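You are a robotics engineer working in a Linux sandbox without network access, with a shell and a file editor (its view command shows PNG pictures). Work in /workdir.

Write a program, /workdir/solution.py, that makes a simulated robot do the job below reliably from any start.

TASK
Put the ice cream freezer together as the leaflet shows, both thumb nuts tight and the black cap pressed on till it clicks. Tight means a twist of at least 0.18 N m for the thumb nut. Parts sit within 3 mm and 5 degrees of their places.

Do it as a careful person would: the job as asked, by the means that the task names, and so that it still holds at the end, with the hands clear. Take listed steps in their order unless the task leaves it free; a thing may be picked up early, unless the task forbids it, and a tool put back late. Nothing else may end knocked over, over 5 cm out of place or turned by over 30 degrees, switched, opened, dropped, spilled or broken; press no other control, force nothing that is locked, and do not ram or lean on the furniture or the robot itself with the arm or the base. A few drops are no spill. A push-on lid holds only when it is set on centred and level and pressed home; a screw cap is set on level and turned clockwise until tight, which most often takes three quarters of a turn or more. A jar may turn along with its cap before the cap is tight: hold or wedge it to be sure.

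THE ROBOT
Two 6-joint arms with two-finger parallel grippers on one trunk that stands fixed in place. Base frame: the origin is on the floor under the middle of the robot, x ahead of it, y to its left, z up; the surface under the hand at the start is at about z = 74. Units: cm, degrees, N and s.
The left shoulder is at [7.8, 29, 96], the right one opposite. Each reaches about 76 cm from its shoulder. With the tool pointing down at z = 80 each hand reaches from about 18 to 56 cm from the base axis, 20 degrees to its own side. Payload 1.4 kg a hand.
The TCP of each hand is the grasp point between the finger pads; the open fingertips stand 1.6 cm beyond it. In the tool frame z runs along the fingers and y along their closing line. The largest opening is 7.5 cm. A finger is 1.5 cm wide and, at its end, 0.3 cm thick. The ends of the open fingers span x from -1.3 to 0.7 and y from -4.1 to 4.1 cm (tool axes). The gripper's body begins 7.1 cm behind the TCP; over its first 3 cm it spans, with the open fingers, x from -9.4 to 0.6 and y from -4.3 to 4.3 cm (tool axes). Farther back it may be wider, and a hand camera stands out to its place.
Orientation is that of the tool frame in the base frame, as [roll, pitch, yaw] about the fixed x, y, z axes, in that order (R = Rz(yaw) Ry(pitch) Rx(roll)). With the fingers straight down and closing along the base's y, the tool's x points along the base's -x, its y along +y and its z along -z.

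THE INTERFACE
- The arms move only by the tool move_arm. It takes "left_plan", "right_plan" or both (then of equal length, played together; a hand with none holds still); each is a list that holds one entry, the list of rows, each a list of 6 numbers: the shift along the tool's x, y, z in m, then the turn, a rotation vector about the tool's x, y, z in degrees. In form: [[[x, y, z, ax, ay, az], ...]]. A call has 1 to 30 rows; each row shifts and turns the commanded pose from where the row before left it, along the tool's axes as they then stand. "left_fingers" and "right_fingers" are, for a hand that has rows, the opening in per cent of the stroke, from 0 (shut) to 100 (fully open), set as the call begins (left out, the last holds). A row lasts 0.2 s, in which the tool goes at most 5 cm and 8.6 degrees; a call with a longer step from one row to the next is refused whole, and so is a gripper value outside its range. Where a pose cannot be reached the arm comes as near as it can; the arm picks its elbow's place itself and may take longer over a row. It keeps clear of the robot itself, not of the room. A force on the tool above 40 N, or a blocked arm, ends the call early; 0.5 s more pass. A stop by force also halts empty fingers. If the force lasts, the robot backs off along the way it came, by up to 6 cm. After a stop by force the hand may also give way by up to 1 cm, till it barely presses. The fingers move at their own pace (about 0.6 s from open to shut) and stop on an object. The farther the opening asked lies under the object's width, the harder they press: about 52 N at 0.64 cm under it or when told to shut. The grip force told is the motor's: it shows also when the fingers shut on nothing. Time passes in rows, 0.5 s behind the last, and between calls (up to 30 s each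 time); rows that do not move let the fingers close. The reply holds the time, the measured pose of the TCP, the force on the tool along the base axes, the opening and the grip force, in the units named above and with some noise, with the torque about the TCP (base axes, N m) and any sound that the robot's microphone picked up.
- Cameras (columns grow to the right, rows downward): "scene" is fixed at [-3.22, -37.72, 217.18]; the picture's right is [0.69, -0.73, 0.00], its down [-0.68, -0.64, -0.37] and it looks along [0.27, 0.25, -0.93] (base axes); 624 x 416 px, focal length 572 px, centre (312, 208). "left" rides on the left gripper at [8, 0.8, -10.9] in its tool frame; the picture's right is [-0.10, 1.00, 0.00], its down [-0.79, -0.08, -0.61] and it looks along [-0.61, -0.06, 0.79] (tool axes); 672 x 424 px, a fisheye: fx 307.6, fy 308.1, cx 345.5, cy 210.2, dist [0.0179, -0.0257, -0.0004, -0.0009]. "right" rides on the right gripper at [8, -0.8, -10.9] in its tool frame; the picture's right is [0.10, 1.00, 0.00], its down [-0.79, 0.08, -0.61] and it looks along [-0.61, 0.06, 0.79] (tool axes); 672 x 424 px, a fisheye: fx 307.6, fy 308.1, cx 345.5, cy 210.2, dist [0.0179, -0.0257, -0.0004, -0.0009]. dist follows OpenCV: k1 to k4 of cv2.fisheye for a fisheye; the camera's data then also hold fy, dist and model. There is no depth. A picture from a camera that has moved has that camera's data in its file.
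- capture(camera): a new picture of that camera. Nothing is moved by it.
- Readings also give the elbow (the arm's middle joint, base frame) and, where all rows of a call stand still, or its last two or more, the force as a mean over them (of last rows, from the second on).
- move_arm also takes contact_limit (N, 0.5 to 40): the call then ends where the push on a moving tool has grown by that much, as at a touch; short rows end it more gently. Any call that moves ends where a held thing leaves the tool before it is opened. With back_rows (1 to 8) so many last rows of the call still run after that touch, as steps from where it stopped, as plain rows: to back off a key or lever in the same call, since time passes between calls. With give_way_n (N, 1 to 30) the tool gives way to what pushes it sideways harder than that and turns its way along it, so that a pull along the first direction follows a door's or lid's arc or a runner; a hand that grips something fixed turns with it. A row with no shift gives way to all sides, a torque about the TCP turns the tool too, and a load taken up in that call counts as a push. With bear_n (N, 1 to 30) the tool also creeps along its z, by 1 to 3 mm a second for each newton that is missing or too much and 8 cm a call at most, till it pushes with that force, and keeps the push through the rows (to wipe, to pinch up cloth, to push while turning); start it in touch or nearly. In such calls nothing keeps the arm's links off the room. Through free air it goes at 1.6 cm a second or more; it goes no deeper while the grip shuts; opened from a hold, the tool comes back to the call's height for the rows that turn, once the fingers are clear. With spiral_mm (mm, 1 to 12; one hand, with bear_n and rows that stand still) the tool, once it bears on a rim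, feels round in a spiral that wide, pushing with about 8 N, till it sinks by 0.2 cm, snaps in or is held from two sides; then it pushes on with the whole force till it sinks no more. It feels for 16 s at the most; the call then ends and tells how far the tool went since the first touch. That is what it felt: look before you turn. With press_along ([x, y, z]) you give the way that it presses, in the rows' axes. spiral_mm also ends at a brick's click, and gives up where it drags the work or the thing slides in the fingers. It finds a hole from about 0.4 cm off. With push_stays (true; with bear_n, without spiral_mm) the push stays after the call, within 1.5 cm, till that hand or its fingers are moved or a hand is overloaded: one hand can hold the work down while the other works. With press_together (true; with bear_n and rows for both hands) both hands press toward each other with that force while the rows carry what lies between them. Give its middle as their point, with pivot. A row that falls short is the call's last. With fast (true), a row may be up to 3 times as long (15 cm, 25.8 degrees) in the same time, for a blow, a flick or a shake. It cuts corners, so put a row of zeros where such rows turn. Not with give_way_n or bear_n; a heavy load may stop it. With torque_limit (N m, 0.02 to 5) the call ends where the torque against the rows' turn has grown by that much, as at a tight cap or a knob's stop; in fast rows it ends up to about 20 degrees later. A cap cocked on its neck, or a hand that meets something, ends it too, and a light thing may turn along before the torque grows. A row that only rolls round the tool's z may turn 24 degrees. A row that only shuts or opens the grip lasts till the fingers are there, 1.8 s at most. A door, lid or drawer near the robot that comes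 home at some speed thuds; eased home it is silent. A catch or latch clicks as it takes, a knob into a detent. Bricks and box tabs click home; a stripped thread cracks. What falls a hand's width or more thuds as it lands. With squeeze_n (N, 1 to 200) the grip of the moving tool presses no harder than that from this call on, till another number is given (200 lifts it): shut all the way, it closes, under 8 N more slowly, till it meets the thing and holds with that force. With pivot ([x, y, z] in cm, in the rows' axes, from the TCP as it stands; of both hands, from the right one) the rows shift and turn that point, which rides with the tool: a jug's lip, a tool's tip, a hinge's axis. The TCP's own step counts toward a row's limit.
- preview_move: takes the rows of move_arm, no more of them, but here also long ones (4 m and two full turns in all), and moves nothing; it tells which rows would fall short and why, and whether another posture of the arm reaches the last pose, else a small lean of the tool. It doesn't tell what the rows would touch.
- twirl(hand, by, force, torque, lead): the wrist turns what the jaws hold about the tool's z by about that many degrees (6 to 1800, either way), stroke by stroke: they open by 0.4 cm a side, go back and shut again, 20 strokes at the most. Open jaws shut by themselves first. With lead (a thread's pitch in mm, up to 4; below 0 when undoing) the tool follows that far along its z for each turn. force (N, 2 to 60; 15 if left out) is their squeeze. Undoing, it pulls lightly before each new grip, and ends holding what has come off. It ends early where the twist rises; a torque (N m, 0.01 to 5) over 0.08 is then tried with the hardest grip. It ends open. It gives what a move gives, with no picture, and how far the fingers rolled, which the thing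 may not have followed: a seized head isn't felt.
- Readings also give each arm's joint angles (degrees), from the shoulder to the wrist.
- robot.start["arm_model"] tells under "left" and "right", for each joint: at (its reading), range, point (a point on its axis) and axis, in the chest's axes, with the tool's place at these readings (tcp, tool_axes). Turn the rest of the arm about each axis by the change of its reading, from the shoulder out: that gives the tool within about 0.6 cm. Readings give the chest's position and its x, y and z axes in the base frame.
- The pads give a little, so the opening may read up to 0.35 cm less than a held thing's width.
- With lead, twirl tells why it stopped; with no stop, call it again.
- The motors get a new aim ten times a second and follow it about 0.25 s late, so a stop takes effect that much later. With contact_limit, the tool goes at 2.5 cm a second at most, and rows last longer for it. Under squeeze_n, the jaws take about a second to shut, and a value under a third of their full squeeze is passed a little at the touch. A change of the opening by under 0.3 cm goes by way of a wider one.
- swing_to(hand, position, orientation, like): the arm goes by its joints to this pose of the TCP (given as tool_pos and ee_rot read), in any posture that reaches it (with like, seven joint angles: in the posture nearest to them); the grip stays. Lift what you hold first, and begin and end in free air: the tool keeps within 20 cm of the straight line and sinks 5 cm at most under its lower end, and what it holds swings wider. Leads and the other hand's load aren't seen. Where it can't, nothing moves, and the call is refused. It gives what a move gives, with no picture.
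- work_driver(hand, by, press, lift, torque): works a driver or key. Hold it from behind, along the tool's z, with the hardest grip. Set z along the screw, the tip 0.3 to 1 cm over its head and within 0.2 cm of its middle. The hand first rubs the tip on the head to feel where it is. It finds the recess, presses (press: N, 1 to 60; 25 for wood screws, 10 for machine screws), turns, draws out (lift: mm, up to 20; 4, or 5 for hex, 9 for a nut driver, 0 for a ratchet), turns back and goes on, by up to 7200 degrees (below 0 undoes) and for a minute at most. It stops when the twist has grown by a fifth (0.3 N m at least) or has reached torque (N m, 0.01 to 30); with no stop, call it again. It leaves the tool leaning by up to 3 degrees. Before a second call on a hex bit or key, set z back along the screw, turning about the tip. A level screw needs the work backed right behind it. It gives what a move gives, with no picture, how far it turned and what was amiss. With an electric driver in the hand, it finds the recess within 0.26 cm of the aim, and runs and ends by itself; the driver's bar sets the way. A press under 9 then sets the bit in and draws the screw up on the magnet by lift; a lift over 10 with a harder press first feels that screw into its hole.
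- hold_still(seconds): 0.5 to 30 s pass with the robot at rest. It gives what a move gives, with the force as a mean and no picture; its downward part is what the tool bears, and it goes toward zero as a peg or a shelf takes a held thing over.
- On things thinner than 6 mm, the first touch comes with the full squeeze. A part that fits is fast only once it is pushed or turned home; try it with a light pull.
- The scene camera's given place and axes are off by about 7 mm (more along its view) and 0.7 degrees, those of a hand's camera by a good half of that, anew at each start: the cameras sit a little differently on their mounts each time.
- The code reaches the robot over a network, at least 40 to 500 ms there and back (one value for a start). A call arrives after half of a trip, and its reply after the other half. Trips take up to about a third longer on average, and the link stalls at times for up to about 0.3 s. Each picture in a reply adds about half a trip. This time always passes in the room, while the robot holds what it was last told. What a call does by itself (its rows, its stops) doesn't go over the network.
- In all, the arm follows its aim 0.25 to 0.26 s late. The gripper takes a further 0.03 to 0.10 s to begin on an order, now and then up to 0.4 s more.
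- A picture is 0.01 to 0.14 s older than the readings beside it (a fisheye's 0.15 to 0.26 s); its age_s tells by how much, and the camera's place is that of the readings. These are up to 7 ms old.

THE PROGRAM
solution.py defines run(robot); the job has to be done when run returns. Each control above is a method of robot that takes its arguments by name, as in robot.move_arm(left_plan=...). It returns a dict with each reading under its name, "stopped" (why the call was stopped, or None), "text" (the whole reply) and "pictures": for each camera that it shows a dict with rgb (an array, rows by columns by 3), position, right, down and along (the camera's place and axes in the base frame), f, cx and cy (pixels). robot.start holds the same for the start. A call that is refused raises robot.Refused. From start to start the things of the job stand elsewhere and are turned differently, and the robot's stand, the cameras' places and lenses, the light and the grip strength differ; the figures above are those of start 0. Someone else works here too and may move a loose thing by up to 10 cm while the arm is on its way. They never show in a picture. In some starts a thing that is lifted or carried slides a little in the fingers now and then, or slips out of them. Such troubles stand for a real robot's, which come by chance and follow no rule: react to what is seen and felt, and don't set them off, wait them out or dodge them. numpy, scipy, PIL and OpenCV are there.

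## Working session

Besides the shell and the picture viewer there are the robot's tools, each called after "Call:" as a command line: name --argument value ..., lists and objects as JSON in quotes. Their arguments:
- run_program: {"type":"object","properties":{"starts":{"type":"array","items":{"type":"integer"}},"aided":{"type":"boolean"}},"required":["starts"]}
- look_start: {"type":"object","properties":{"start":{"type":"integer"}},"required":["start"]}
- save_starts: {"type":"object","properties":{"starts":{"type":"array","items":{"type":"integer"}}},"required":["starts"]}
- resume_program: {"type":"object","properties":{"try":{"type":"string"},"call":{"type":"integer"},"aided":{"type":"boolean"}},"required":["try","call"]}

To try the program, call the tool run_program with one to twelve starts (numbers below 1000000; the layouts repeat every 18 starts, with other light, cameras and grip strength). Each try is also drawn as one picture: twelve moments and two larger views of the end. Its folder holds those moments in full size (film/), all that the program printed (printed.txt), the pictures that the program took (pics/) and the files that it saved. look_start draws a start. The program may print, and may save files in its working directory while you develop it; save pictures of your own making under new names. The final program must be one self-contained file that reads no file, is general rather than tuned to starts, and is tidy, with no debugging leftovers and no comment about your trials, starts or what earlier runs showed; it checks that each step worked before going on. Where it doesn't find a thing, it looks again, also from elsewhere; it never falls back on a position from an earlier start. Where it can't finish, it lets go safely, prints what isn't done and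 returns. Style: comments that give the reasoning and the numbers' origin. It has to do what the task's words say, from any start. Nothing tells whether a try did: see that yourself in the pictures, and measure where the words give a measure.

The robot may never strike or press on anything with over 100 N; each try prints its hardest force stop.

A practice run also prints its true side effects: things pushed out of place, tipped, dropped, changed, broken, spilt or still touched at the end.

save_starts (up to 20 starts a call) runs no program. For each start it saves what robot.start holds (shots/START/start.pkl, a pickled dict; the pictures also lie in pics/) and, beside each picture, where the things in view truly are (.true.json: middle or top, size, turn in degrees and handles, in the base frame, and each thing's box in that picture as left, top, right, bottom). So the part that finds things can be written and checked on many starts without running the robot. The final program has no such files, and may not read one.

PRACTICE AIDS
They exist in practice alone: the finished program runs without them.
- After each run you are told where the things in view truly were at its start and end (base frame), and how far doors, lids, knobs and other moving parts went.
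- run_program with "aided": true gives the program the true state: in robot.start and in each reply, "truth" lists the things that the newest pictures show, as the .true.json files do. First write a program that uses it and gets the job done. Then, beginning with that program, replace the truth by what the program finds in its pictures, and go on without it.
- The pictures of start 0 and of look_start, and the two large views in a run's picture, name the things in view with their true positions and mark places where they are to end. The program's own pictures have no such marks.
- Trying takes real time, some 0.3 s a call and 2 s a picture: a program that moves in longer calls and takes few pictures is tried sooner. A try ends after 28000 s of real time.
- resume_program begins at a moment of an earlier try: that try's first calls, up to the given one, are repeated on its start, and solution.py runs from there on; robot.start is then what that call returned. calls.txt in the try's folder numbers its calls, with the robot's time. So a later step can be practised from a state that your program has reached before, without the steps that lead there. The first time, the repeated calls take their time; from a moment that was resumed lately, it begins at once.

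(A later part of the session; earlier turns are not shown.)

View /workdir/runs/044_start50/film.png

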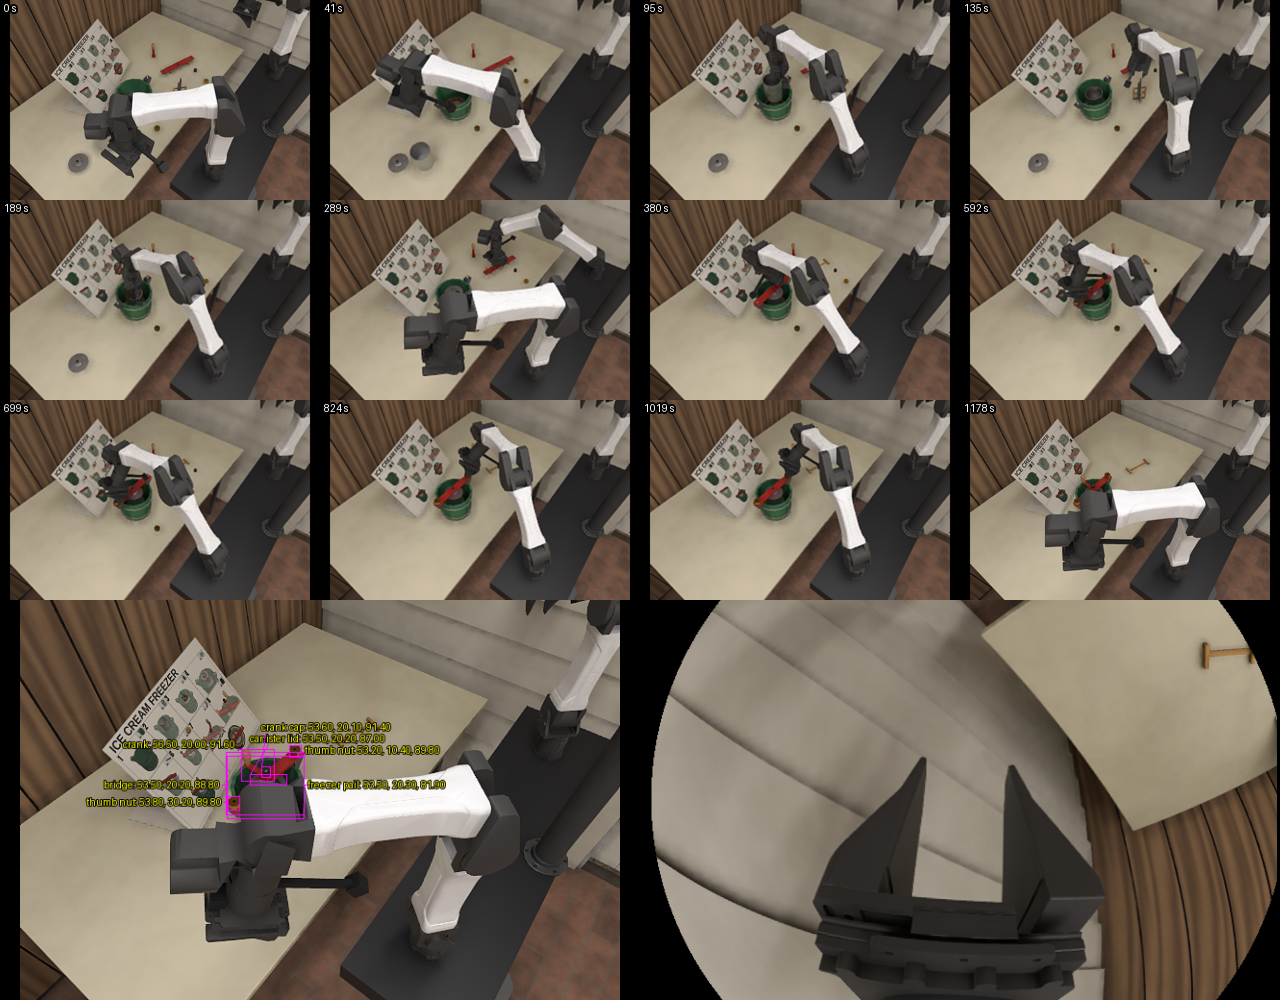

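```bash
cd /workdir && cat > t70.py <<'EOF'
import numpy as np
E={
50:dict(pail=(53.5,20.3,-92),can=(53.5,20.3,80.8),lid=(53.5,20.2,87.0),bridge=(53.5,20.2,88.8,-92),crank=(56.5,20.0,91.6,-2),n=[(53.2,10.4,89.8),(53.8,30.2,89.8)],cap=(53.6,20.1,91.4)),
51:dict(pail=(32.5,5.9,-74),can=(32.5,6.0,80.8),lid=(32.4,6.0,87.0),bridge=(32.5,5.9,88.8,106),crank=(29.5,5.2,91.6,-164),n=[(29.8,15.4,89.8),(35.2,-3.6,89.8)],cap=(32.4,6.0,91.4)),
52:dict(pail=(37.9,18.1,-98),can=(37.9,18.2,80.8),lid=(37.9,18.2,87.0),bridge=(37.9,18.2,88.8,-98),crank=(35.0,18.6,91.7,172),n=[(39.2,27.9,89.8),(36.5,8.3,89.8)],cap=(38.0,18.1,91.4)),
53:dict(pail=(46.5,2.3,-91),can=(46.6,2.3,80.8),lid=(46.7,2.3,87.0),bridge=(46.6,2.3,88.8,-91),crank=(49.7,2.3,91.6,0),n=[(46.4,-7.6,89.8),(46.7,12.2,89.8)],cap=(46.7,2.3,91.4)),
54:dict(pail=(46.2,11.6,-19),can=(46.2,11.7,80.8),lid=(46.3,11.7,87.0),bridge=(46.3,11.6,88.8,-20),crank=(45.3,8.9,91.7,-109),n=[(36.9,14.9,89.8),(55.6,8.4,89.8)],cap=(46.3,11.7,91.4)),
55:dict(pail=(47.8,14.9,-100),can=(47.8,14.8,80.8),lid=(47.8,14.8,87.0),bridge=(47.8,14.8,88.8,-100),crank=(44.9,15.4,91.7,169),n=[(46.1,5.1,89.8),(49.6,24.6,89.8)],cap=(47.9,14.8,91.4))}
for s,e in E.items():
    c=np.array(e['pail'][:2]);a=np.radians(e['pail'][2]);u=np.array([np.cos(a),np.sin(a)])
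    d=lambda p:10*np.linalg.norm(np.array(p[:2])-c)
    k=np.radians(e['crank'][3]);hub=np.array(e['crank'][:2])-3.0*np.array([np.cos(k),np.sin(k)])
    nn=[10*min(np.linalg.norm(np.array(n[:2])-(c+sg*9.9*u)) for sg in(1,-1)) for n in e['n']]
    print(s,'mm off: can %.1f lid %.1f bridge %.1f hub %.1f cap %.1f nuts %.1f %.1f; bridge yaw %d'%(d(e['can']),d(e['lid']),d(e['bridge']),d(hub),d(e['cap']),*nn,(e['bridge'][3]-e['pail'][2]+90)%180-90))
EOF
python3 t70.py; head -c 1500 runs/044_start50/calls.txt; ls runs/044_start50/pics | head -30; ls runs/044_start50/pics | wc -l
```

```text
50 mm off: can 0.0 lid 1.0 bridge 1.0 hub 2.0 cap 2.2 nuts 0.5 0.5; bridge yaw 0
51 mm off: can 1.0 lid 1.4 bridge 0.0 hub 1.7 cap 1.4 nuts 0.3 0.3; bridge yaw 0
52 mm off: can 1.0 lid 1.0 bridge 1.0 hub 1.1 cap 1.0 nuts 0.8 0.2; bridge yaw 0
53 mm off: can 1.0 lid 2.0 bridge 1.0 hub 2.0 cap 2.0 nuts 0.7 0.3; bridge yaw 0
54 mm off: can 1.0 lid 1.4 bridge 1.0 hub 1.6 cap 1.4 nuts 1.0 0.5; bridge yaw -1
55 mm off: can 1.0 lid 1.0 bridge 1.0 hub 0.9 cap 1.4 nuts 0.5 0.9; bridge yaw 0
1 3.3 s move_arm
2 6.3 s move_arm
3 6.6 s capture
4 23.7 s move_arm
5 24.0 s capture
6 26.4 s move_arm
7 26.7 s capture
8 28.6 s move_arm
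9 28.8 s capture
10 30.4 s move_arm
11 31.8 s move_arm
12 33.1 s move_arm
13 34.5 s move_arm
14 36.3 s move_arm
15 36.6 s capture
16 39.4 s move_arm
17 40.8 s move_arm
18 42.2 s move_arm
19 43.5 s move_arm
20 43.8 s capture
21 44.3 s capture
22 44.7 s capture
23 57.2 s move_arm
24 57.6 s capture
25 58.0 s capture
26 70.0 s move_arm
27 70.2 s capture
28 72.7 s move_arm
29 73.0 s capture
30 75.0 s move_arm
31 75.3 s capture
32 76.9 s move_arm
33 78.3 s move_arm
34 79.7 s move_arm
35 81.0 s move_arm
36 82.8 s move_arm
37 83.1 s capture
38 88.7 s move_arm
39 89.0 s capture
40 90.5 s move_arm
41 91.9 s move_arm
42 93.3 s move_arm
43 94.7 s move_arm
44 96.1 s move_arm
45 97.5 s move_arm
46 98.9 s move_arm
47 100.2 s move_arm
48 101.6 s move_arm
49 103.0 s move_arm
50 104.4 s move_arm
51 105.7 s move_arm
52 107.1 s move_arm
53 108.5 s move_arm
54 109.8 s move_arm
55 111.2 s move_arm
56 112.6 s move_arm
57 114.0 s move_arm
58 114.2 s capture
59 114.7 s capture
60 116.2 s move_arm
61 116.5 s capture
62 118.1 s move_arm
63 118.4 s capture
64 119.9 s move_arm
65 120.2 s capture
66 121.8 s move_arm
67 123.1 s move_arm
68 124.5 s move_arm
69 125.9 s move_arm
70 126.1 s capture
71 127.7 s move_arm
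72 129.1 s move_arm
73 130.8 s move_arm
74 131.1 s capture
75 134.8 s move_arm
76 135.1 s capture
77 137.1 s move_arm
78 137.4 s capture
79 139.9 s move_arm
80000_left.json
000_left.png
000_right.json
000_right.png
000_scene.json
000_scene.png
004_scene.json
004_scene.png
007_left.json
007_left.png
009_left.json
009_left.png
011_left.json
011_left.png
019_left.json
019_left.png
025_scene.json
025_scene.png
026_left.json
026_left.png
027_right.json
027_right.png
030_scene.json
030_scene.png
031_left.json
031_left.png
034_left.json
034_left.png
036_left.json
036_left.png
326
```

```bash
cd /workdir && cat mont.py; sed -n 1,140p runs/044_start50/calls.txt | cut -c1-170
```

```text
import sys,cv2,numpy as np,glob
run,st=sys.argv[1:3];d=f'/workdir/runs/{int(run):03d}_start{st}/'
ims=[cv2.resize(cv2.imread(glob.glob(d+f'o{int(n):03d}_*')[0]),(672,424),interpolation=cv2.INTER_AREA) for n in sys.argv[3:]]
for im,n in zip(ims,sys.argv[3:]): cv2.putText(im,n,(5,20),0,0.7,(0,255,0),2)
ims+=[ims[0]*0]*(len(ims)%2)
cv2.imwrite('/tmp/m.png',np.vstack([np.hstack(ims[i:i+2]) for i in range(0,len(ims),2)]))
1 3.3 s move_arm
2 6.3 s move_arm
3 6.6 s capture
4 23.7 s move_arm
5 24.0 s capture
6 26.4 s move_arm
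7 26.7 s capture
8 28.6 s move_arm
9 28.8 s capture
10 30.4 s move_arm
11 31.8 s move_arm
12 33.1 s move_arm
13 34.5 s move_arm
14 36.3 s move_arm
15 36.6 s capture
16 39.4 s move_arm
17 40.8 s move_arm
18 42.2 s move_arm
19 43.5 s move_arm
20 43.8 s capture
21 44.3 s capture
22 44.7 s capture
23 57.2 s move_arm
24 57.6 s capture
25 58.0 s capture
26 70.0 s move_arm
27 70.2 s capture
28 72.7 s move_arm
29 73.0 s capture
30 75.0 s move_arm
31 75.3 s capture
32 76.9 s move_arm
33 78.3 s move_arm
34 79.7 s move_arm
35 81.0 s move_arm
36 82.8 s move_arm
37 83.1 s capture
38 88.7 s move_arm
39 89.0 s capture
40 90.5 s move_arm
41 91.9 s move_arm
42 93.3 s move_arm
43 94.7 s move_arm
44 96.1 s move_arm
45 97.5 s move_arm
46 98.9 s move_arm
47 100.2 s move_arm
48 101.6 s move_arm
49 103.0 s move_arm
50 104.4 s move_arm
51 105.7 s move_arm
52 107.1 s move_arm
53 108.5 s move_arm
54 109.8 s move_arm
55 111.2 s move_arm
56 112.6 s move_arm
57 114.0 s move_arm
58 114.2 s capture
59 114.7 s capture
60 116.2 s move_arm
61 116.5 s capture
62 118.1 s move_arm
63 118.4 s capture
64 119.9 s move_arm
65 120.2 s capture
66 121.8 s move_arm
67 123.1 s move_arm
68 124.5 s move_arm
69 125.9 s move_arm
70 126.1 s capture
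71 127.7 s move_arm
72 129.1 s move_arm
73 130.8 s move_arm
74 131.1 s capture
75 134.8 s move_arm
76 135.1 s capture
77 137.1 s move_arm
78 137.4 s capture
79 139.9 s move_arm
80 140.1 s capture
81 141.7 s move_arm
82 143.1 s move_arm
83 144.8 s move_arm
84 145.1 s capture
85 150.4 s move_arm
86 150.7 s capture
87 152.4 s move_arm
88 152.7 s capture
89 154.4 s move_arm
90 154.7 s capture
91 156.5 s move_arm
92 156.7 s capture
93 158.5 s move_arm
94 159.8 s move_arm
95 161.2 s move_arm
96 162.8 s move_arm
97 164.2 s move_arm
98 165.6 s move_arm
99 167.0 s move_arm
100 168.3 s move_arm
101 169.7 s move_arm
102 171.1 s move_arm
103 172.4 s move_arm
104 173.8 s move_arm
105 175.2 s move_arm
106 176.6 s move_arm
107 178.0 s move_arm
108 179.3 s move_arm
109 180.7 s move_arm
110 182.1 s move_arm
111 183.5 s move_arm
112 184.9 s move_arm
113 185.1 s capture
114 186.8 s move_arm
115 188.6 s move_arm
116 190.4 s move_arm
117 190.6 s capture
118 194.8 s move_arm
119 195.0 s capture
120 198.1 s move_arm
121 198.3 s capture
122 200.1 s move_arm
123 200.4 s capture
124 201.9 s move_arm
125 203.3 s move_arm
126 205.1 s move_arm
127 205.3 s capture
128 209.9 s move_arm
129 210.2 s capture
130 211.8 s move_arm
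131 212.1 s capture
132 213.8 s move_arm
133 214.0 s capture
134 215.7 s move_arm
135 217.1 s move_arm
136 218.5 s move_arm
137 219.9 s move_arm
138 221.3 s move_arm
139 222.7 s move_arm
140 224.1 s move_arm
```

```bash
cd /workdir && cat > sh2.py <<'EOF'
import sys,cv2,numpy as np,glob,os
d=sys.argv[1];a,b=int(sys.argv[2]),int(sys.argv[3]);cols=int(sys.argv[4]) if len(sys.argv)>4 else 4
fs=sorted(f for f in glob.glob(d+'/pics/*.png') if a<=int(os.path.basename(f).split('_')[0])<=b)
W=1600//cols;H=W*424//672
ims=[]
for f in fs:
    im=cv2.resize(cv2.imread(f),(W,H),interpolation=cv2.INTER_AREA);cv2.putText(im,os.path.basename(f)[:-4],(4,16),0,0.55,(0,255,0),2);ims.append(im)
while len(ims)%cols: ims.append(ims[0]*0)
cv2.imwrite('/tmp/m.png',np.vstack([np.hstack(ims[i:i+cols]) for i in range(0,len(ims),cols)]));print(len(fs))
EOF
ls runs/044_start50/pics/*.png | xargs -n1 basename | tr '\n' ' '; python3 sh2.py runs/044_start50 4 60 4
```

```text
000_left.png 000_right.png 000_scene.png 004_scene.png 007_left.png 009_left.png 011_left.png 019_left.png 025_scene.png 026_left.png 027_right.png 030_scene.png 031_left.png 034_left.png 036_left.png 039_left.png 046_left.png 049_left.png 072_left.png 073_left.png 075_left.png 077_left.png 080_left.png 085_left.png 090_left.png 093_left.png 095_left.png 097_left.png 102_left.png 104_left.png 107_left.png 109_left.png 111_left.png 135_left.png 140_left.png 142_left.png 144_left.png 147_left.png 151_left.png 153_left.png 156_left.png 158_left.png 169_left.png 170_left.png 172_left.png 174_left.png 179_left.png 183_left.png 187_right.png 189_right.png 191_right.png 198_right.png 203_scene.png 204_left.png 205_right.png 207_right.png 209_right.png 212_right.png 218_right.png 220_right.png 226_right.png 227_scene.png 228_left.png 229_right.png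 231_scene.png 232_right.png 236_left.png 238_left.png 240_left.png 245_left.png 248_left.png 250_left.png 252_left.png 255_left.png 256_left.png 258_left.png 260_left.png 262_left.png 264_left.png 271_left.png 275_left.png 277_left.png 279_left.png 281_left.png 288_left.png 290_left.png 292_left.png 294_left.png 296_left.png 298_left.png 302_left.png 307_left.png 309_left.png 312_left.png 319_left.png 325_left.png 332_left.png 339_left.png 345_left.png 352_left.png 358_left.png 365_left.png 371_left.png 378_left.png 384_left.png 391_left.png 397_left.png 404_left.png 410_left.png 416_left.png 430_left.png 432_left.png 434_left.png 436_left.png 440_left.png 443_left.png 445_left.png 447_left.png 450_left.png 455_left.png 457_left.png 460_left.png 467_left.png 473_left.png 479_left.png 486_left.png 492_left.png 498_left.png 505_left.png 511_left.png 517_left.png 524_left.png 530_left.png 536_left.png 543_left.png 549_left.png 555_left.png 562_left.png 573_left.png 576_right.png 578_right.png 580_right.png 585_right.png 589_right.png 594_right.png 598_left.png 600_left.png 602_left.png 608_left.png 610_left.png 612_left.png 614_left.png 620_left.png 625_left.png 627_left.png 629_left.png 631_left.png 637_left.png 639_left.png 641_left.png 643_left.png 647_left.png 652_left.png 15
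```

View /tmp/m.png

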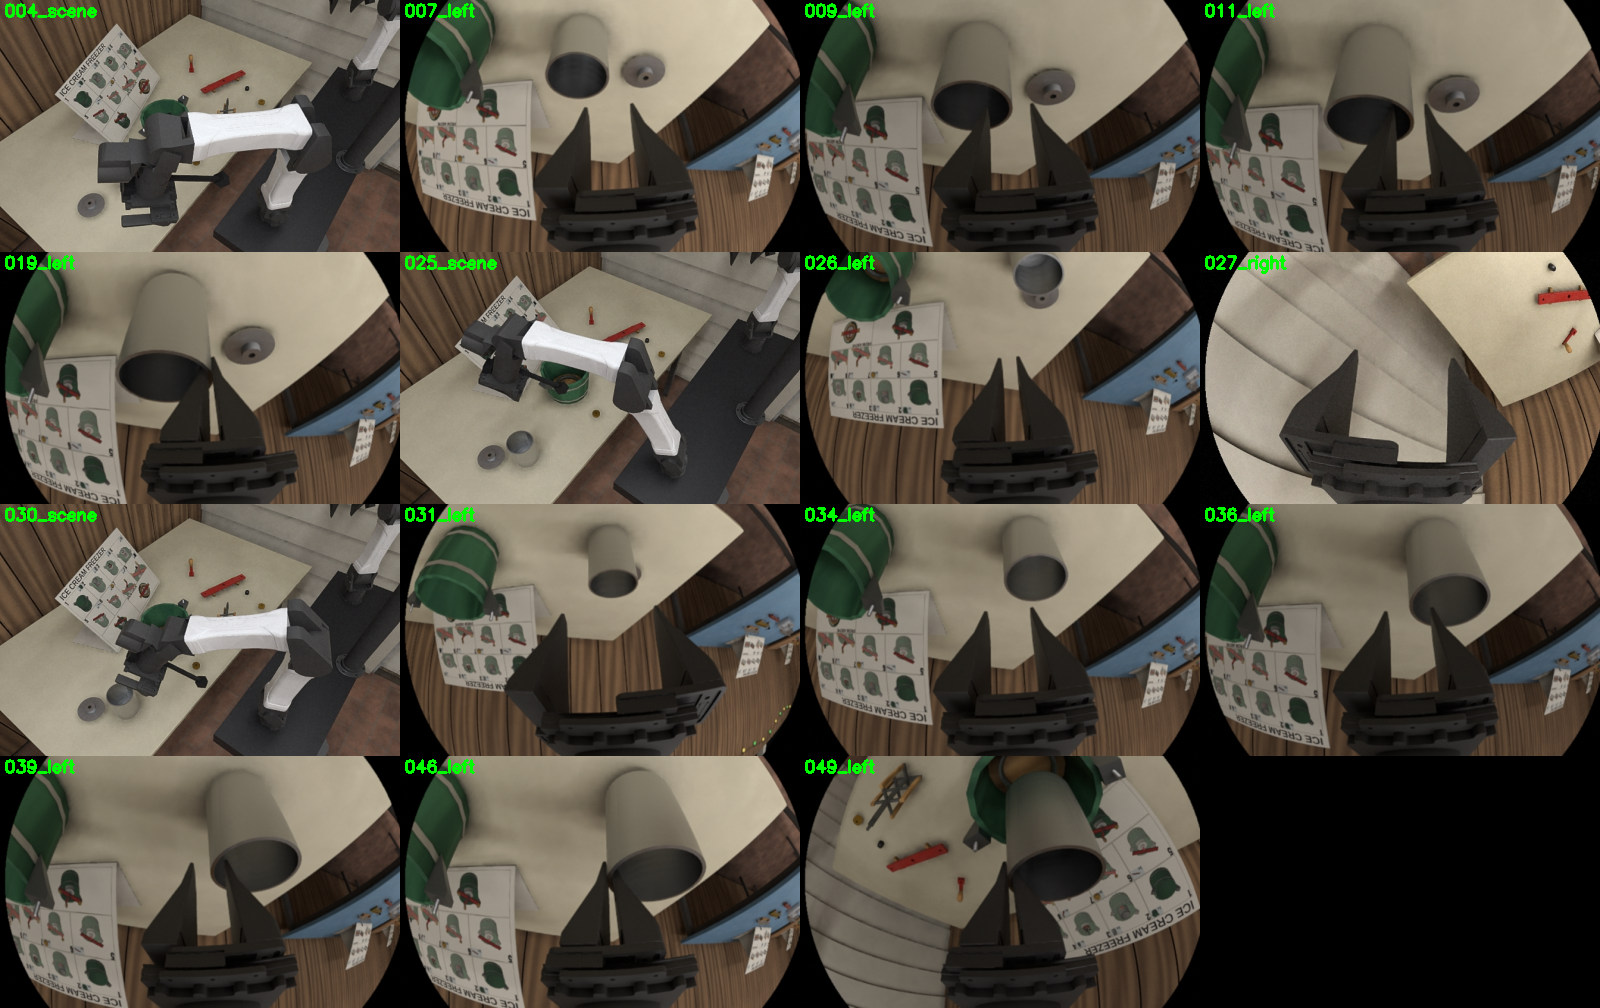

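```bash
cd /workdir && python3 sh2.py runs/044_start50 183 240 4
```

```text
22
```

View /tmp/m.png

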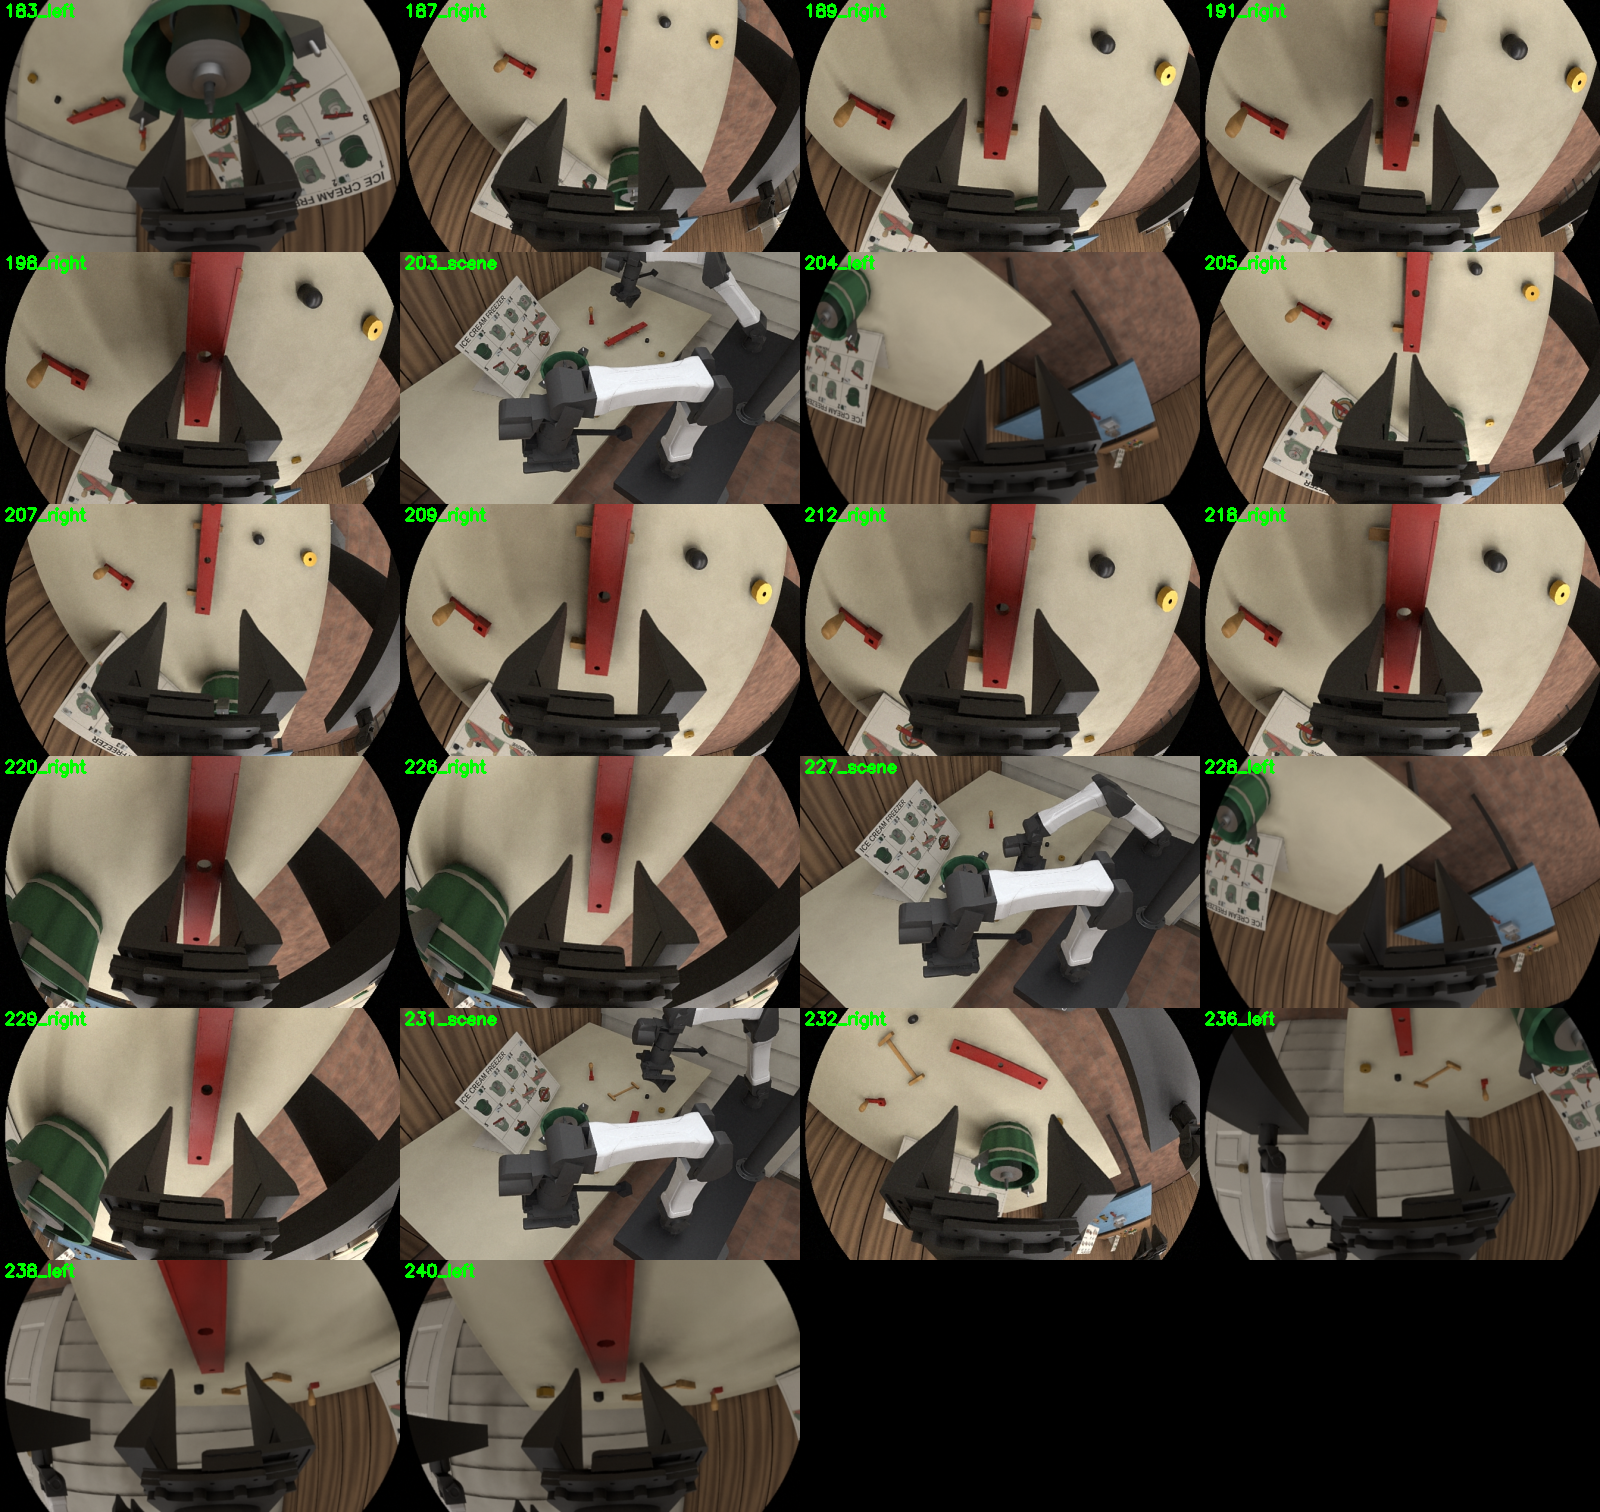

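Call:
run_program --starts '[56,57,58,59,60,61]'

```text
start 56: the program ran to its end; ended at 1010 s after 512 calls; force stops 0; side effects: none; picture: runs/045_start56/film.png
truly, at the start (base frame, cm): freezer pail middle [45.0, 15.7, 81.9], turned 29.0 degrees; cream canister middle [48.0, 35.3, 79.6], turned -105.0 degrees; dasher middle [34.2, 34.9, 81.9], turned -85.0 degrees; canister lid middle [45.0, 51.8, 75.2], turned -102.0 degrees; bridge middle [50.8, -18.1, 75.7], turned -92.0 degrees; crank middle [59.0, -6.1, 76.5], turned 59.0 degrees; thumb nut middle [42.9, -13.9, 74.7], turned 65.0 degrees; thumb nut middle [35.9, -1.3, 74.7], turned -130.0 degrees; crank cap middle [43.7, -20.4, 74.9], turned -126.0 degrees; bridge rest middle [50.8, -18.1, 74.6], turned -92.0 degrees
truly, at the end (base frame, cm): freezer pail middle [45.0, 15.7, 81.9], turned 28.0 degrees; cream canister middle [45.0, 15.7, 80.8], turned -141.0 degrees; canister lid middle [45.0, 15.8, 87.0], turned -146.0 degrees; bridge middle [44.9, 15.7, 88.8], turned -152.0 degrees; crank middle [47.6, 17.2, 91.7], turned 26.0 degrees; thumb nut middle [53.7, 20.4, 89.8], turned 30.0 degrees; thumb nut middle [36.3, 11.0, 89.8], turned 148.0 degrees; crank cap middle [45.0, 15.8, 91.4], turned -59.0 degrees
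The freezer is put together.

start 57: the program ran to its end; ended at 929 s after 497 calls; force stops 0; side effects: none; picture: runs/045_start57/film.png
truly, at the start (base frame, cm): freezer pail middle [43.9, 1.1, 81.9], turned -94.0 degrees; cream canister middle [56.1, 28.6, 79.6], turned -137.0 degrees; dasher middle [23.8, 7.9, 81.9], turned -62.0 degrees; canister lid middle [38.4, 35.2, 75.2], turned -92.0 degrees; bridge middle [35.6, -30.2, 75.7], turned -111.0 degrees; crank middle [24.2, -8.9, 76.5], turned -97.0 degrees; thumb nut middle [54.6, -28.7, 74.7], turned -109.0 degrees; thumb nut middle [30.9, -7.7, 74.7], turned 133.0 degrees; crank cap middle [23.5, -24.9, 74.9], turned -177.0 degrees; bridge rest middle [35.6, -30.2, 74.6], turned -111.0 degrees
truly, at the end (base frame, cm): freezer pail middle [43.9, 1.0, 81.9], turned -94.0 degrees; cream canister middle [43.9, 0.9, 80.8], turned 175.0 degrees; canister lid middle [43.9, 1.0, 87.0], turned -147.0 degrees; bridge middle [43.9, 1.1, 88.8], turned -94.0 degrees; crank middle [46.9, 0.7, 91.6], turned -6.0 degrees; thumb nut middle [44.6, 10.9, 89.8], turned -91.0 degrees; thumb nut middle [43.2, -8.8, 89.8], turned 89.0 degrees; crank cap middle [44.0, 1.0, 91.4], turned -116.0 degrees; bridge rest middle [35.6, -30.2, 74.6], turned -111.0 degrees
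The freezer is put together.

start 58: the program ran to its end; ended at 1069 s after 551 calls; force stops 0; side effects: none; picture: runs/045_start58/film.png
truly, at the start (base frame, cm): freezer pail middle [45.2, 12.6, 81.9], turned -96.0 degrees; cream canister middle [62.2, 25.8, 79.6], turned 9.0 degrees; dasher middle [37.3, 48.8, 81.9], turned -97.0 degrees; canister lid middle [54.0, 43.6, 75.2], turned -137.0 degrees; bridge middle [49.1, -19.8, 75.7], turned -71.0 degrees; crank middle [62.0, -4.2, 76.5], turned 85.0 degrees; thumb nut middle [63.9, 6.7, 74.7], turned -72.0 degrees; thumb nut middle [31.7, 12.3, 74.7], turned 76.0 degrees; crank cap middle [51.3, -5.5, 74.9], turned -44.0 degrees; bridge rest middle [49.1, -19.8, 74.6], turned -71.0 degrees
truly, at the end (base frame, cm): freezer pail middle [45.2, 13.1, 81.9], turned -97.0 degrees; cream canister middle [45.2, 13.1, 80.8], turned -28.0 degrees; canister lid middle [45.3, 13.1, 87.0], turned 134.0 degrees; bridge middle [45.3, 13.1, 88.8], turned 83.0 degrees; crank middle [42.3, 13.4, 91.6], turned 173.0 degrees; thumb nut middle [44.1, 3.2, 89.8], turned -167.0 degrees; thumb nut middle [46.4, 22.9, 89.8], turned 55.0 degrees; crank cap middle [45.3, 13.1, 91.4], turned -18.0 degrees
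the lid left the fingers
The freezer is put together.

start 59: the program ran to its end; ended at 890 s after 518 calls; force stops 0; side effects: none; picture: runs/045_start59/film.png
truly, at the start (base frame, cm): freezer pail middle [36.7, 27.0, 81.9], turned -168.0 degrees; cream canister middle [31.2, 49.9, 79.6], turned -49.0 degrees; dasher middle [59.1, 29.8, 81.9], turned -83.0 degrees; canister lid middle [60.4, 50.5, 75.2], turned -71.0 degrees; bridge middle [56.1, -7.3, 75.7], turned -66.0 degrees; crank middle [35.7, -19.4, 76.5], turned -166.0 degrees; thumb nut middle [35.4, 1.6, 74.7], turned -174.0 degrees; thumb nut middle [34.6, 6.9, 74.7], turned 133.0 degrees; crank cap middle [50.8, 11.3, 74.9], turned -147.0 degrees; bridge rest middle [56.1, -7.3, 74.6], turned -66.0 degrees
truly, at the end (base frame, cm): freezer pail middle [36.7, 27.0, 81.9], turned -168.0 degrees; cream canister middle [36.6, 26.9, 80.8], turned -94.0 degrees; canister lid middle [36.7, 26.9, 87.0], turned -105.0 degrees; bridge middle [36.8, 26.9, 88.8], turned 12.0 degrees; crank middle [37.3, 24.0, 91.7], turned -78.0 degrees; thumb nut middle [46.4, 29.0, 89.8], turned 134.0 degrees; thumb nut middle [27.0, 24.9, 89.8], turned 71.0 degrees; crank cap middle [36.7, 26.9, 91.4], turned -135.0 degrees
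The freezer is put together.

start 60: the program ran to its end; ended at 1039 s after 469 calls; force stops 0; side effects: none; picture: runs/045_start60/film.png
truly, at the start (base frame, cm): freezer pail middle [40.7, 18.0, 81.9], turned -86.0 degrees; cream canister middle [45.6, 38.3, 79.6], turned -38.0 degrees; dasher middle [57.1, 16.9, 81.9], turned 116.0 degrees; canister lid middle [29.3, 43.4, 75.2], turned 89.0 degrees; bridge middle [54.7, -17.1, 75.7], turned -91.0 degrees; crank middle [33.3, 0.8, 76.5], turned -3.0 degrees; thumb nut middle [36.8, -7.8, 74.7], turned 104.0 degrees; thumb nut middle [24.8, -25.8, 74.7], turned -34.0 degrees; crank cap middle [27.3, 13.7, 74.9], turned 55.0 degrees; bridge rest middle [54.7, -17.1, 74.6], turned -91.0 degrees
truly, at the end (base frame, cm): freezer pail middle [40.6, 18.0, 81.9], turned -86.0 degrees; cream canister middle [40.6, 17.9, 80.8], turned -71.0 degrees; canister lid middle [40.6, 18.0, 87.0], turned 53.0 degrees; bridge middle [40.6, 18.0, 88.8], turned -86.0 degrees; crank middle [43.6, 18.3, 91.6], turned 4.0 degrees; thumb nut middle [40.0, 27.9, 89.8], turned 37.0 degrees; thumb nut middle [41.3, 8.2, 89.8], turned -54.0 degrees; crank cap middle [40.6, 18.0, 91.4], turned 147.0 degrees
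The freezer is put together.

start 61: the program ran to its end; ended at 932 s after 516 calls; force stops 0; side effects: none; picture: runs/045_start61/film.png
truly, at the start (base frame, cm): freezer pail middle [44.2, 2.5, 81.9], turned 3.0 degrees; cream canister middle [63.6, 7.0, 79.6], turned 114.0 degrees; dasher middle [48.7, 24.8, 81.9], turned -115.0 degrees; canister lid middle [48.8, 40.5, 75.2], turned 118.0 degrees; bridge middle [62.6, -23.2, 75.7], turned -90.0 degrees; crank middle [38.1, -21.8, 76.5], turned -51.0 degrees; thumb nut middle [54.9, -11.3, 74.7], turned -150.0 degrees; thumb nut middle [53.9, -39.8, 74.7], turned -168.0 degrees; crank cap middle [51.7, -17.2, 74.9], turned 0.0 degrees; bridge rest middle [62.6, -23.2, 74.6], turned -90.0 degrees
truly, at the end (base frame, cm): freezer pail middle [44.2, 2.5, 81.9], turned 2.0 degrees; cream canister middle [44.1, 2.6, 80.8], turned 117.0 degrees; dasher middle [44.2, 2.6, 83.5], turned -179.0 degrees; canister lid middle [44.2, 2.5, 87.0], turned 46.0 degrees; bridge middle [44.2, 2.6, 88.8], turned -178.0 degrees; crank middle [44.3, -0.4, 91.6], turned -87.0 degrees; thumb nut middle [34.3, 2.2, 89.8], turned -87.0 degrees; thumb nut middle [54.1, 2.8, 89.8], turned -154.0 degrees; crank cap middle [44.2, 2.6, 91.4], turned -1.0 degrees
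the canister left the fingers
The freezer is put together.
```

```bash
cd /workdir && grep -n -i -E "trial|start [0-9]|run [0-9]|earlier|debug|truth|open\(|pickle|imwrite|todo|practice" solution.py; sed -n 1,330p solution.py
```

```text
949:            view.camera = Thing(self.belief, 'earlier camera', None, view.camera)
"""Puts the ice cream freezer together in the leaflet's order: canister, dasher, lid, bridge, both
thumb nuts, crank and cap.

The parts fit with about 1 mm of play, while the arms' readings are off by some millimetres and
degrees. So everything is steered by sight: models of the parts are laid on the pictures' edges, and
one Kalman filter holds the parts' poses together with the errors of the arms and the cameras. Each
part is looked at before it is taken, in the hand, over its place and after it is let go; a part
that was moved, has slid or has fallen is looked for and taken anew.

Lengths are in cm and angles in degrees unless said otherwise. A pose is a 4 x 4 matrix.
"""
from collections import namedtuple
from copy import copy
from functools import cache, cached_property
from itertools import combinations, product

import cv2
import numpy as np
from scipy.spatial import ConvexHull, cKDTree
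from scipy.spatial.distance import pdist
from scipy.spatial.transform import Rotation

# ---- Poses and the arms' kinematics --------------------------------------------------------------

X, Y, Z = np.eye(3)


def unit(v):
    return v / np.maximum(np.linalg.norm(v, axis=-1, keepdims=True), 1e-12)


def rot(vector):
    """Rotation matrix of a rotation vector in degrees."""
    return cv2.Rodrigues(np.radians(np.asarray(vector, float)))[0]


def rotvec(R):
    return Rotation.from_matrix(R[:3, :3]).as_rotvec(degrees=True)


def pose(p=(0, 0, 0), R=None):
    T = np.eye(4)
    T[:3, 3] = p
    if R is not None:
        T[:3, :3] = R
    return T


def inv(T):
    return pose(-T[:3, :3].T @ T[:3, 3], T[:3, :3].T)


def apply(T, points):
    return np.asarray(points, float) @ T[:3, :3].T + T[:3, 3]


def shifted(T, by):
    return pose(by) @ T


def turned(T, vector, about):
    R = rot(vector)
    return pose(about - R @ about, R) @ T


def upright(p, yaw=0.0):
    return pose(p, rot(Z * yaw))


def yaw_of(T):
    return np.degrees(np.arctan2(T[1, 0], T[0, 0]))


def tilt_of(T):
    return np.degrees(np.arccos(np.clip(T[2, 2], -1, 1)))


def wrap(angle, period=360.0):
    return (angle + period / 2) % period - period / 2


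def heading(yaw):
    return np.array([np.cos(np.radians(yaw)), np.sin(np.radians(yaw)), 0.0])


def between(A, B, t):
    """The pose a share t of the way from A to B."""
    return pose(A[:3, 3] + t * (B[:3, 3] - A[:3, 3]), A[:3, :3] @ rot(t * rotvec(inv(A) @ B)))


def gap(A, B):
    """Distance (cm) and angle (degrees) between two poses."""
    return np.linalg.norm(A[:3, 3] - B[:3, 3]), np.linalg.norm(rotvec(inv(A) @ B))


def hand_down(yaw, lean):
    """Tool axes with the fingers down and the camera behind them as seen along yaw; then the fingers lean forward by lean."""
    return rot(Z * yaw) @ np.diag([-1.0, 1, -1]) @ rot(-Y * lean)


class Chain:
    """Kinematics of one arm, from the robot's own arm model. Joint angles are in degrees."""

    def __init__(self, model, chest):
        self.used = used = [0, 1, 3, 4, 5, 6]  # the third entry of the model is no joint on this arm
        self.points = np.array(model['point'])[used] + chest
        self.axes = unit(np.array(model['axis'])[used])
        self.at = np.array(model['at'])[used]
        self.tool = pose(np.array(model['tcp']) + chest, Rotation.from_matrix(np.array(model['tool_axes']).T).as_matrix())
        self.low, self.high = np.array(model['range'])[used].T
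        # Restate the model in the posture with the upper arm upright and the fingers down.
        rest = np.array([0.0, 0, 90, 90, 90, 0])
        self.tool, self.points, self.axes = self.links(rest)
        self.axes, self.at = np.round(self.axes), rest
        self.tool[:3, :3] = np.round(self.tool[:3, :3])
        self.base = self.points[0]
        self.points[:, 1] = self.tool[1, 3] = self.base[1]
        self.wrist = apply(inv(self.tool), [self.points[5, 0], self.base[1], self.points[4, 2]])

    def links(self, q):
        """Tool pose, and a point and the direction of each joint's axis."""
        M, points, axes = np.eye(4), [], []
        for p, a, angle in zip(self.points, self.axes, q - self.at):
            points.append(apply(M, p))
            axes.append(M[:3, :3] @ a)
            M = M @ turned(np.eye(4), a * angle, p)
        return M @ self.tool, np.array(points), np.array(axes)

    def forward(self, q):
        return self.links(q)[0]

    def inverse(self, T):
        """Joint angles (elbow up) for one tool pose or many; not a number beyond the arm's length."""
        x, y, z = np.moveaxis(T[..., :3, :3] @ self.wrist + T[..., :3, 3] - self.base, -1, 0)
        swing = np.arctan2(y, x)
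        R, c, s = T[..., :3, :3] @ self.tool[:3, :3].T, np.cos(swing)[..., None], np.sin(swing)[..., None]
        ahead, across = c * R[..., 0, :] + s * R[..., 1, :], c * R[..., 1, :] - s * R[..., 0, :]
        pitch, side = np.arctan2(ahead[..., 2], R[..., 2, 2]), -np.arcsin(np.clip(across[..., 2], -1, 1))
        roll = np.arctan2(across[..., 0], across[..., 1])
        shoulder, elbow, knuckle, cross = (self.points[[1, 2, 3, 4]] - self.base)[:, [0, 2]]
        drop = knuckle[1] - cross[1]
        out, up = np.hypot(x, y) + drop * np.sin(pitch) - shoulder[0], z + drop * np.cos(pitch) - shoulder[1]
        upper, fore, d = np.linalg.norm(elbow - shoulder), np.linalg.norm(knuckle - elbow), np.hypot(out, up)
        d = np.where((abs(upper - fore) < d) & (d < upper + fore), d, np.nan)
        lift = np.arctan2(out, up) - np.arccos((upper**2 + d**2 - fore**2) / (2 * upper * d))
        bend = np.arccos((d**2 - upper**2 - fore**2) / (2 * upper * fore)) - np.arctan2(*(knuckle - elbow))
        turns = [swing * self.axes[0, 2], lift, bend, pitch - lift - bend, side * self.axes[4, 0], roll * self.axes[5, 2]]
        return self.at + np.degrees(np.stack(turns, axis=-1))


def adjoint(T):
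    """Restates a small motion (shift in cm, turn in rad) from the axes of T in those that T is given in."""
    A = np.zeros((6, 6))
    A[:3, :3] = A[3:, 3:] = T[:3, :3]
    A[:3, 3:] = np.cross(T[:3, 3], T[:3, :3].T).T
    return A


def nudge(motion):
    return pose(motion[:3], rot(np.degrees(motion[3:])))


def motion_of(T):
    return np.r_[T[:3, 3], np.radians(rotvec(T))]


def doubt(shift, turn):
    """Standard deviations of a pose, from cm and degrees (each one number or three)."""
    return np.r_[np.ones(3) * shift, np.radians(np.ones(3) * turn)]


# ---- Meshes, and laying them on pictures ---------------------------------------------------------


def lathe(profile, sides=24, phase=0.0, at=(0, 0, 0)):
    """A turned piece. profile: (radius, height, material of the band that starts here), going
    out along the bottom, up the outside and in along the top."""
    ring = np.array([heading(phase + 360 * i / sides) for i in range(sides)])
    points = np.vstack([r * ring + h * Z for r, h, _ in profile]) + at
    faces, paints = [], []
    for j, (r, _, paint) in enumerate(profile[:-1]):
        for i in range(sides):
            a, b = j * sides + i, j * sides + (i + 1) % sides
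            for face, wide in (((a, b, b + sides), r), ((a, b + sides, a + sides), profile[j + 1][0])):
                if wide > 0:
                    faces.append(face)
                    paints.append(paint)
    return points, np.array(faces), paints


def solid(points, paint):
    """The convex piece round these points."""
    points = np.asarray(points, float)
    hull = ConvexHull(points)
    faces = hull.simplices
    a, b, c = points[faces].transpose(1, 0, 2)
    inward = np.sum(np.cross(b - a, c - a) * hull.equations[:, :3], axis=1) < 0
    faces[inward] = faces[inward, ::-1]
    return points, faces, [paint] * len(faces)


def loft(sections, paint):
    """The piece that runs through these cross-sections, of which the first and the last are convex."""
    points, n = np.vstack(sections), len(sections[0])
    last = len(points) - n
    faces = [face for i in range(1, n - 1) for face in ((0, i + 1, i), (last, last + i, last + i + 1))]
    for j, i in product(range(0, last, n), range(n)):
        a, b, c, d = j + i, j + (i + 1) % n, j + n + (i + 1) % n, j + n + i
        hollow = np.cross(points[b] - points[a], points[c] - points[a]) @ (points[d] - points[a]) > 0
        faces += [(a, b, d), (b, c, d)] if hollow else [(a, b, c), (a, c, d)]
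    return points, np.array(faces), [paint] * len(faces)


def block(xs, ys, zs, paint):
    return solid([(x, y, z) for x in xs for y in ys for z in zs], paint)


def placed(piece, T):
    return apply(T, piece[0]), piece[1], piece[2]


class Mesh:
    """A thing's surface as triangles, with the edges that a picture can show."""

    def __init__(self, *pieces):
        starts = np.cumsum([0] + [len(p[0]) for p in pieces])
        self.points = np.vstack([p[0] for p in pieces])
        self.faces = np.vstack([p[1] + s for p, s in zip(pieces, starts)])
        self.paints = np.array([paint for p in pieces for paint in p[2]])
        self.middle = (self.points.min(axis=0) + self.points.max(axis=0)) / 2
        self.half = self.points.max(axis=0) - self.middle
        self.radius = np.linalg.norm(self.points - self.middle, axis=1).max()
        a, b, c = self.points[self.faces].transpose(1, 0, 2)
        self.normals = unit(np.cross(b - a, c - a))
        owner = {(f[i], f[(i + 1) % 3]): n for n, f in enumerate(self.faces.tolist()) for i in range(3)}
        edges = np.array([(u, v, n, owner.get((v, u), n)) for (u, v), n in owner.items() if u < v or (v, u) not in owner])
        bend = np.sum(self.normals[edges[:, 2]] * self.normals[edges[:, 3]], axis=1)
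        border = self.paints[edges[:, 2]] != self.paints[edges[:, 3]]
        keep = (bend < 0.9995) | border
        self.ends, self.sides = edges[keep, :2], edges[keep, 2:]
        # Bends under 35 degrees are shaded smoothly and show only as outlines.
        self.border, self.crease = border[keep], bend[keep] < 0.82

    def dots(self, spacing):
        """Points all over the surface, about spacing apart."""
        found = []
        for corners in self.points[self.faces]:
            n = int(np.linalg.norm(corners - np.roll(corners, 1, axis=0), axis=1).max() / spacing * 1.3) + 1
            i, j = np.triu_indices(n + 1)
            found.append(np.c_[i, j - i, n - j] / n @ corners)
        found = np.vstack([self.points, *found])
        return found[np.unique(np.round(found / spacing), axis=0, return_index=True)[1]]

    @cached_property
    def tree(self):
        return cKDTree(self.dots(0.3))

    @cached_property
    def spots(self):
        """Some points spread evenly over the surface, and the material and the normal at each."""
        a, b, c = self.points[self.faces].transpose(1, 0, 2)
        areas = np.cumsum(np.linalg.norm(np.cross(b - a, c - a), axis=1))
        faces = np.searchsorted(areas, np.linspace(0, areas[-1], 162)[1:-1])
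        shares = np.random.default_rng(0).dirichlet([1, 1, 1], len(faces))
        return np.einsum('ni,nij->nj', shares, self.points[self.faces[faces]]), self.paints[faces], self.normals[faces]

    @cached_property
    def cloud(self):
        return self.dots(0.9)


class View:
    """A picture with its lens. Points are given in the camera's axes (right, down, along)."""

    def __init__(self, picture):
        self.rgb = picture['rgb']
        self.size = np.array(self.rgb.shape[1::-1])
        axes = np.array([picture['right'], picture['down'], picture['along']]).T
        self.pose = pose(picture['position'], Rotation.from_matrix(axes).as_matrix())
        self.focal = np.array([picture['f'], picture.get('fy', picture['f'])])
        self.centre = np.array([picture['cx'], picture['cy']])
        self.bend = picture.get('dist')
        self.maps = {}
        self.tone = cv2.GaussianBlur(self.rgb.astype(np.float32), (0, 0), 0.7)
        self.free = np.ones(self.rgb.shape[:2], np.uint8)
        if self.bend is not None:
            v, u = np.indices(self.free.shape)
            self.free[np.hypot(u - self.centre[0], v - self.centre[1]) > 328] = 0  # the fisheye's black corners

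    def spread(self, angle):
        return angle * (1 + sum(k * angle ** (2 * i + 2) for i, k in enumerate(self.bend)))

    def project(self, P):
        if self.bend is None:
            return P[..., :2] / np.maximum(P[..., 2:], 1e-3) * self.focal + self.centre
        r = np.maximum(np.linalg.norm(P[..., :2], axis=-1, keepdims=True), 1e-9)
        return P[..., :2] / r * self.spread(np.minimum(np.arctan2(r, P[..., 2:]), 1.45)) * self.focal + self.centre

    def rays(self, pixels):
        u = (np.asarray(pixels, float) - self.centre) / self.focal
        if self.bend is None:
            return unit(np.concatenate([u, np.ones_like(u[..., :1])], axis=-1))
        r = np.maximum(np.linalg.norm(u, axis=-1, keepdims=True), 1e-9)
        angles = np.linspace(0, 1.45, 300)
        angle = np.interp(r, self.spread(angles), angles)
        return np.concatenate([u / r * np.sin(angle), np.cos(angle)], axis=-1)

    def usable(self, pixels):
        u = np.round(pixels).astype(int)
        inside = np.all((u >= 2) & (u < self.size - 2), axis=-1)
        u = np.clip(u, 0, self.size - 1)
        return inside & (self.free[u[..., 1], u[..., 0]] > 0)


def sample(image, pixels):
    flat = pixels.reshape(len(pixels), -1, 2).astype(np.float32)
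    values = cv2.remap(image, flat[..., 0], flat[..., 1], cv2.INTER_LINEAR, borderMode=cv2.BORDER_REPLICATE)
    return values.reshape(pixels.shape[:-1] + image.shape[2:])


def first_hit(rays, bodies):
    """Distance along each ray from the camera to the nearest of the bodies (mesh, pose in the camera)."""
    depth = np.full(len(rays), np.inf)
    rays = rays.astype(np.float32)
    for mesh, T in bodies:
        a, b, c = apply(T, mesh.points)[mesh.faces].astype(np.float32).transpose(1, 0, 2)
        n = np.cross(b - a, c - a)
        height = np.sum(n * a, axis=1)
        a, b, c, n, height = (v[height < 0] for v in (a, b, c, n, height))
        inside = (rays @ np.cross(a, b).T <= 0) & (rays @ np.cross(b, c).T <= 0) & (rays @ np.cross(c, a).T <= 0)
```

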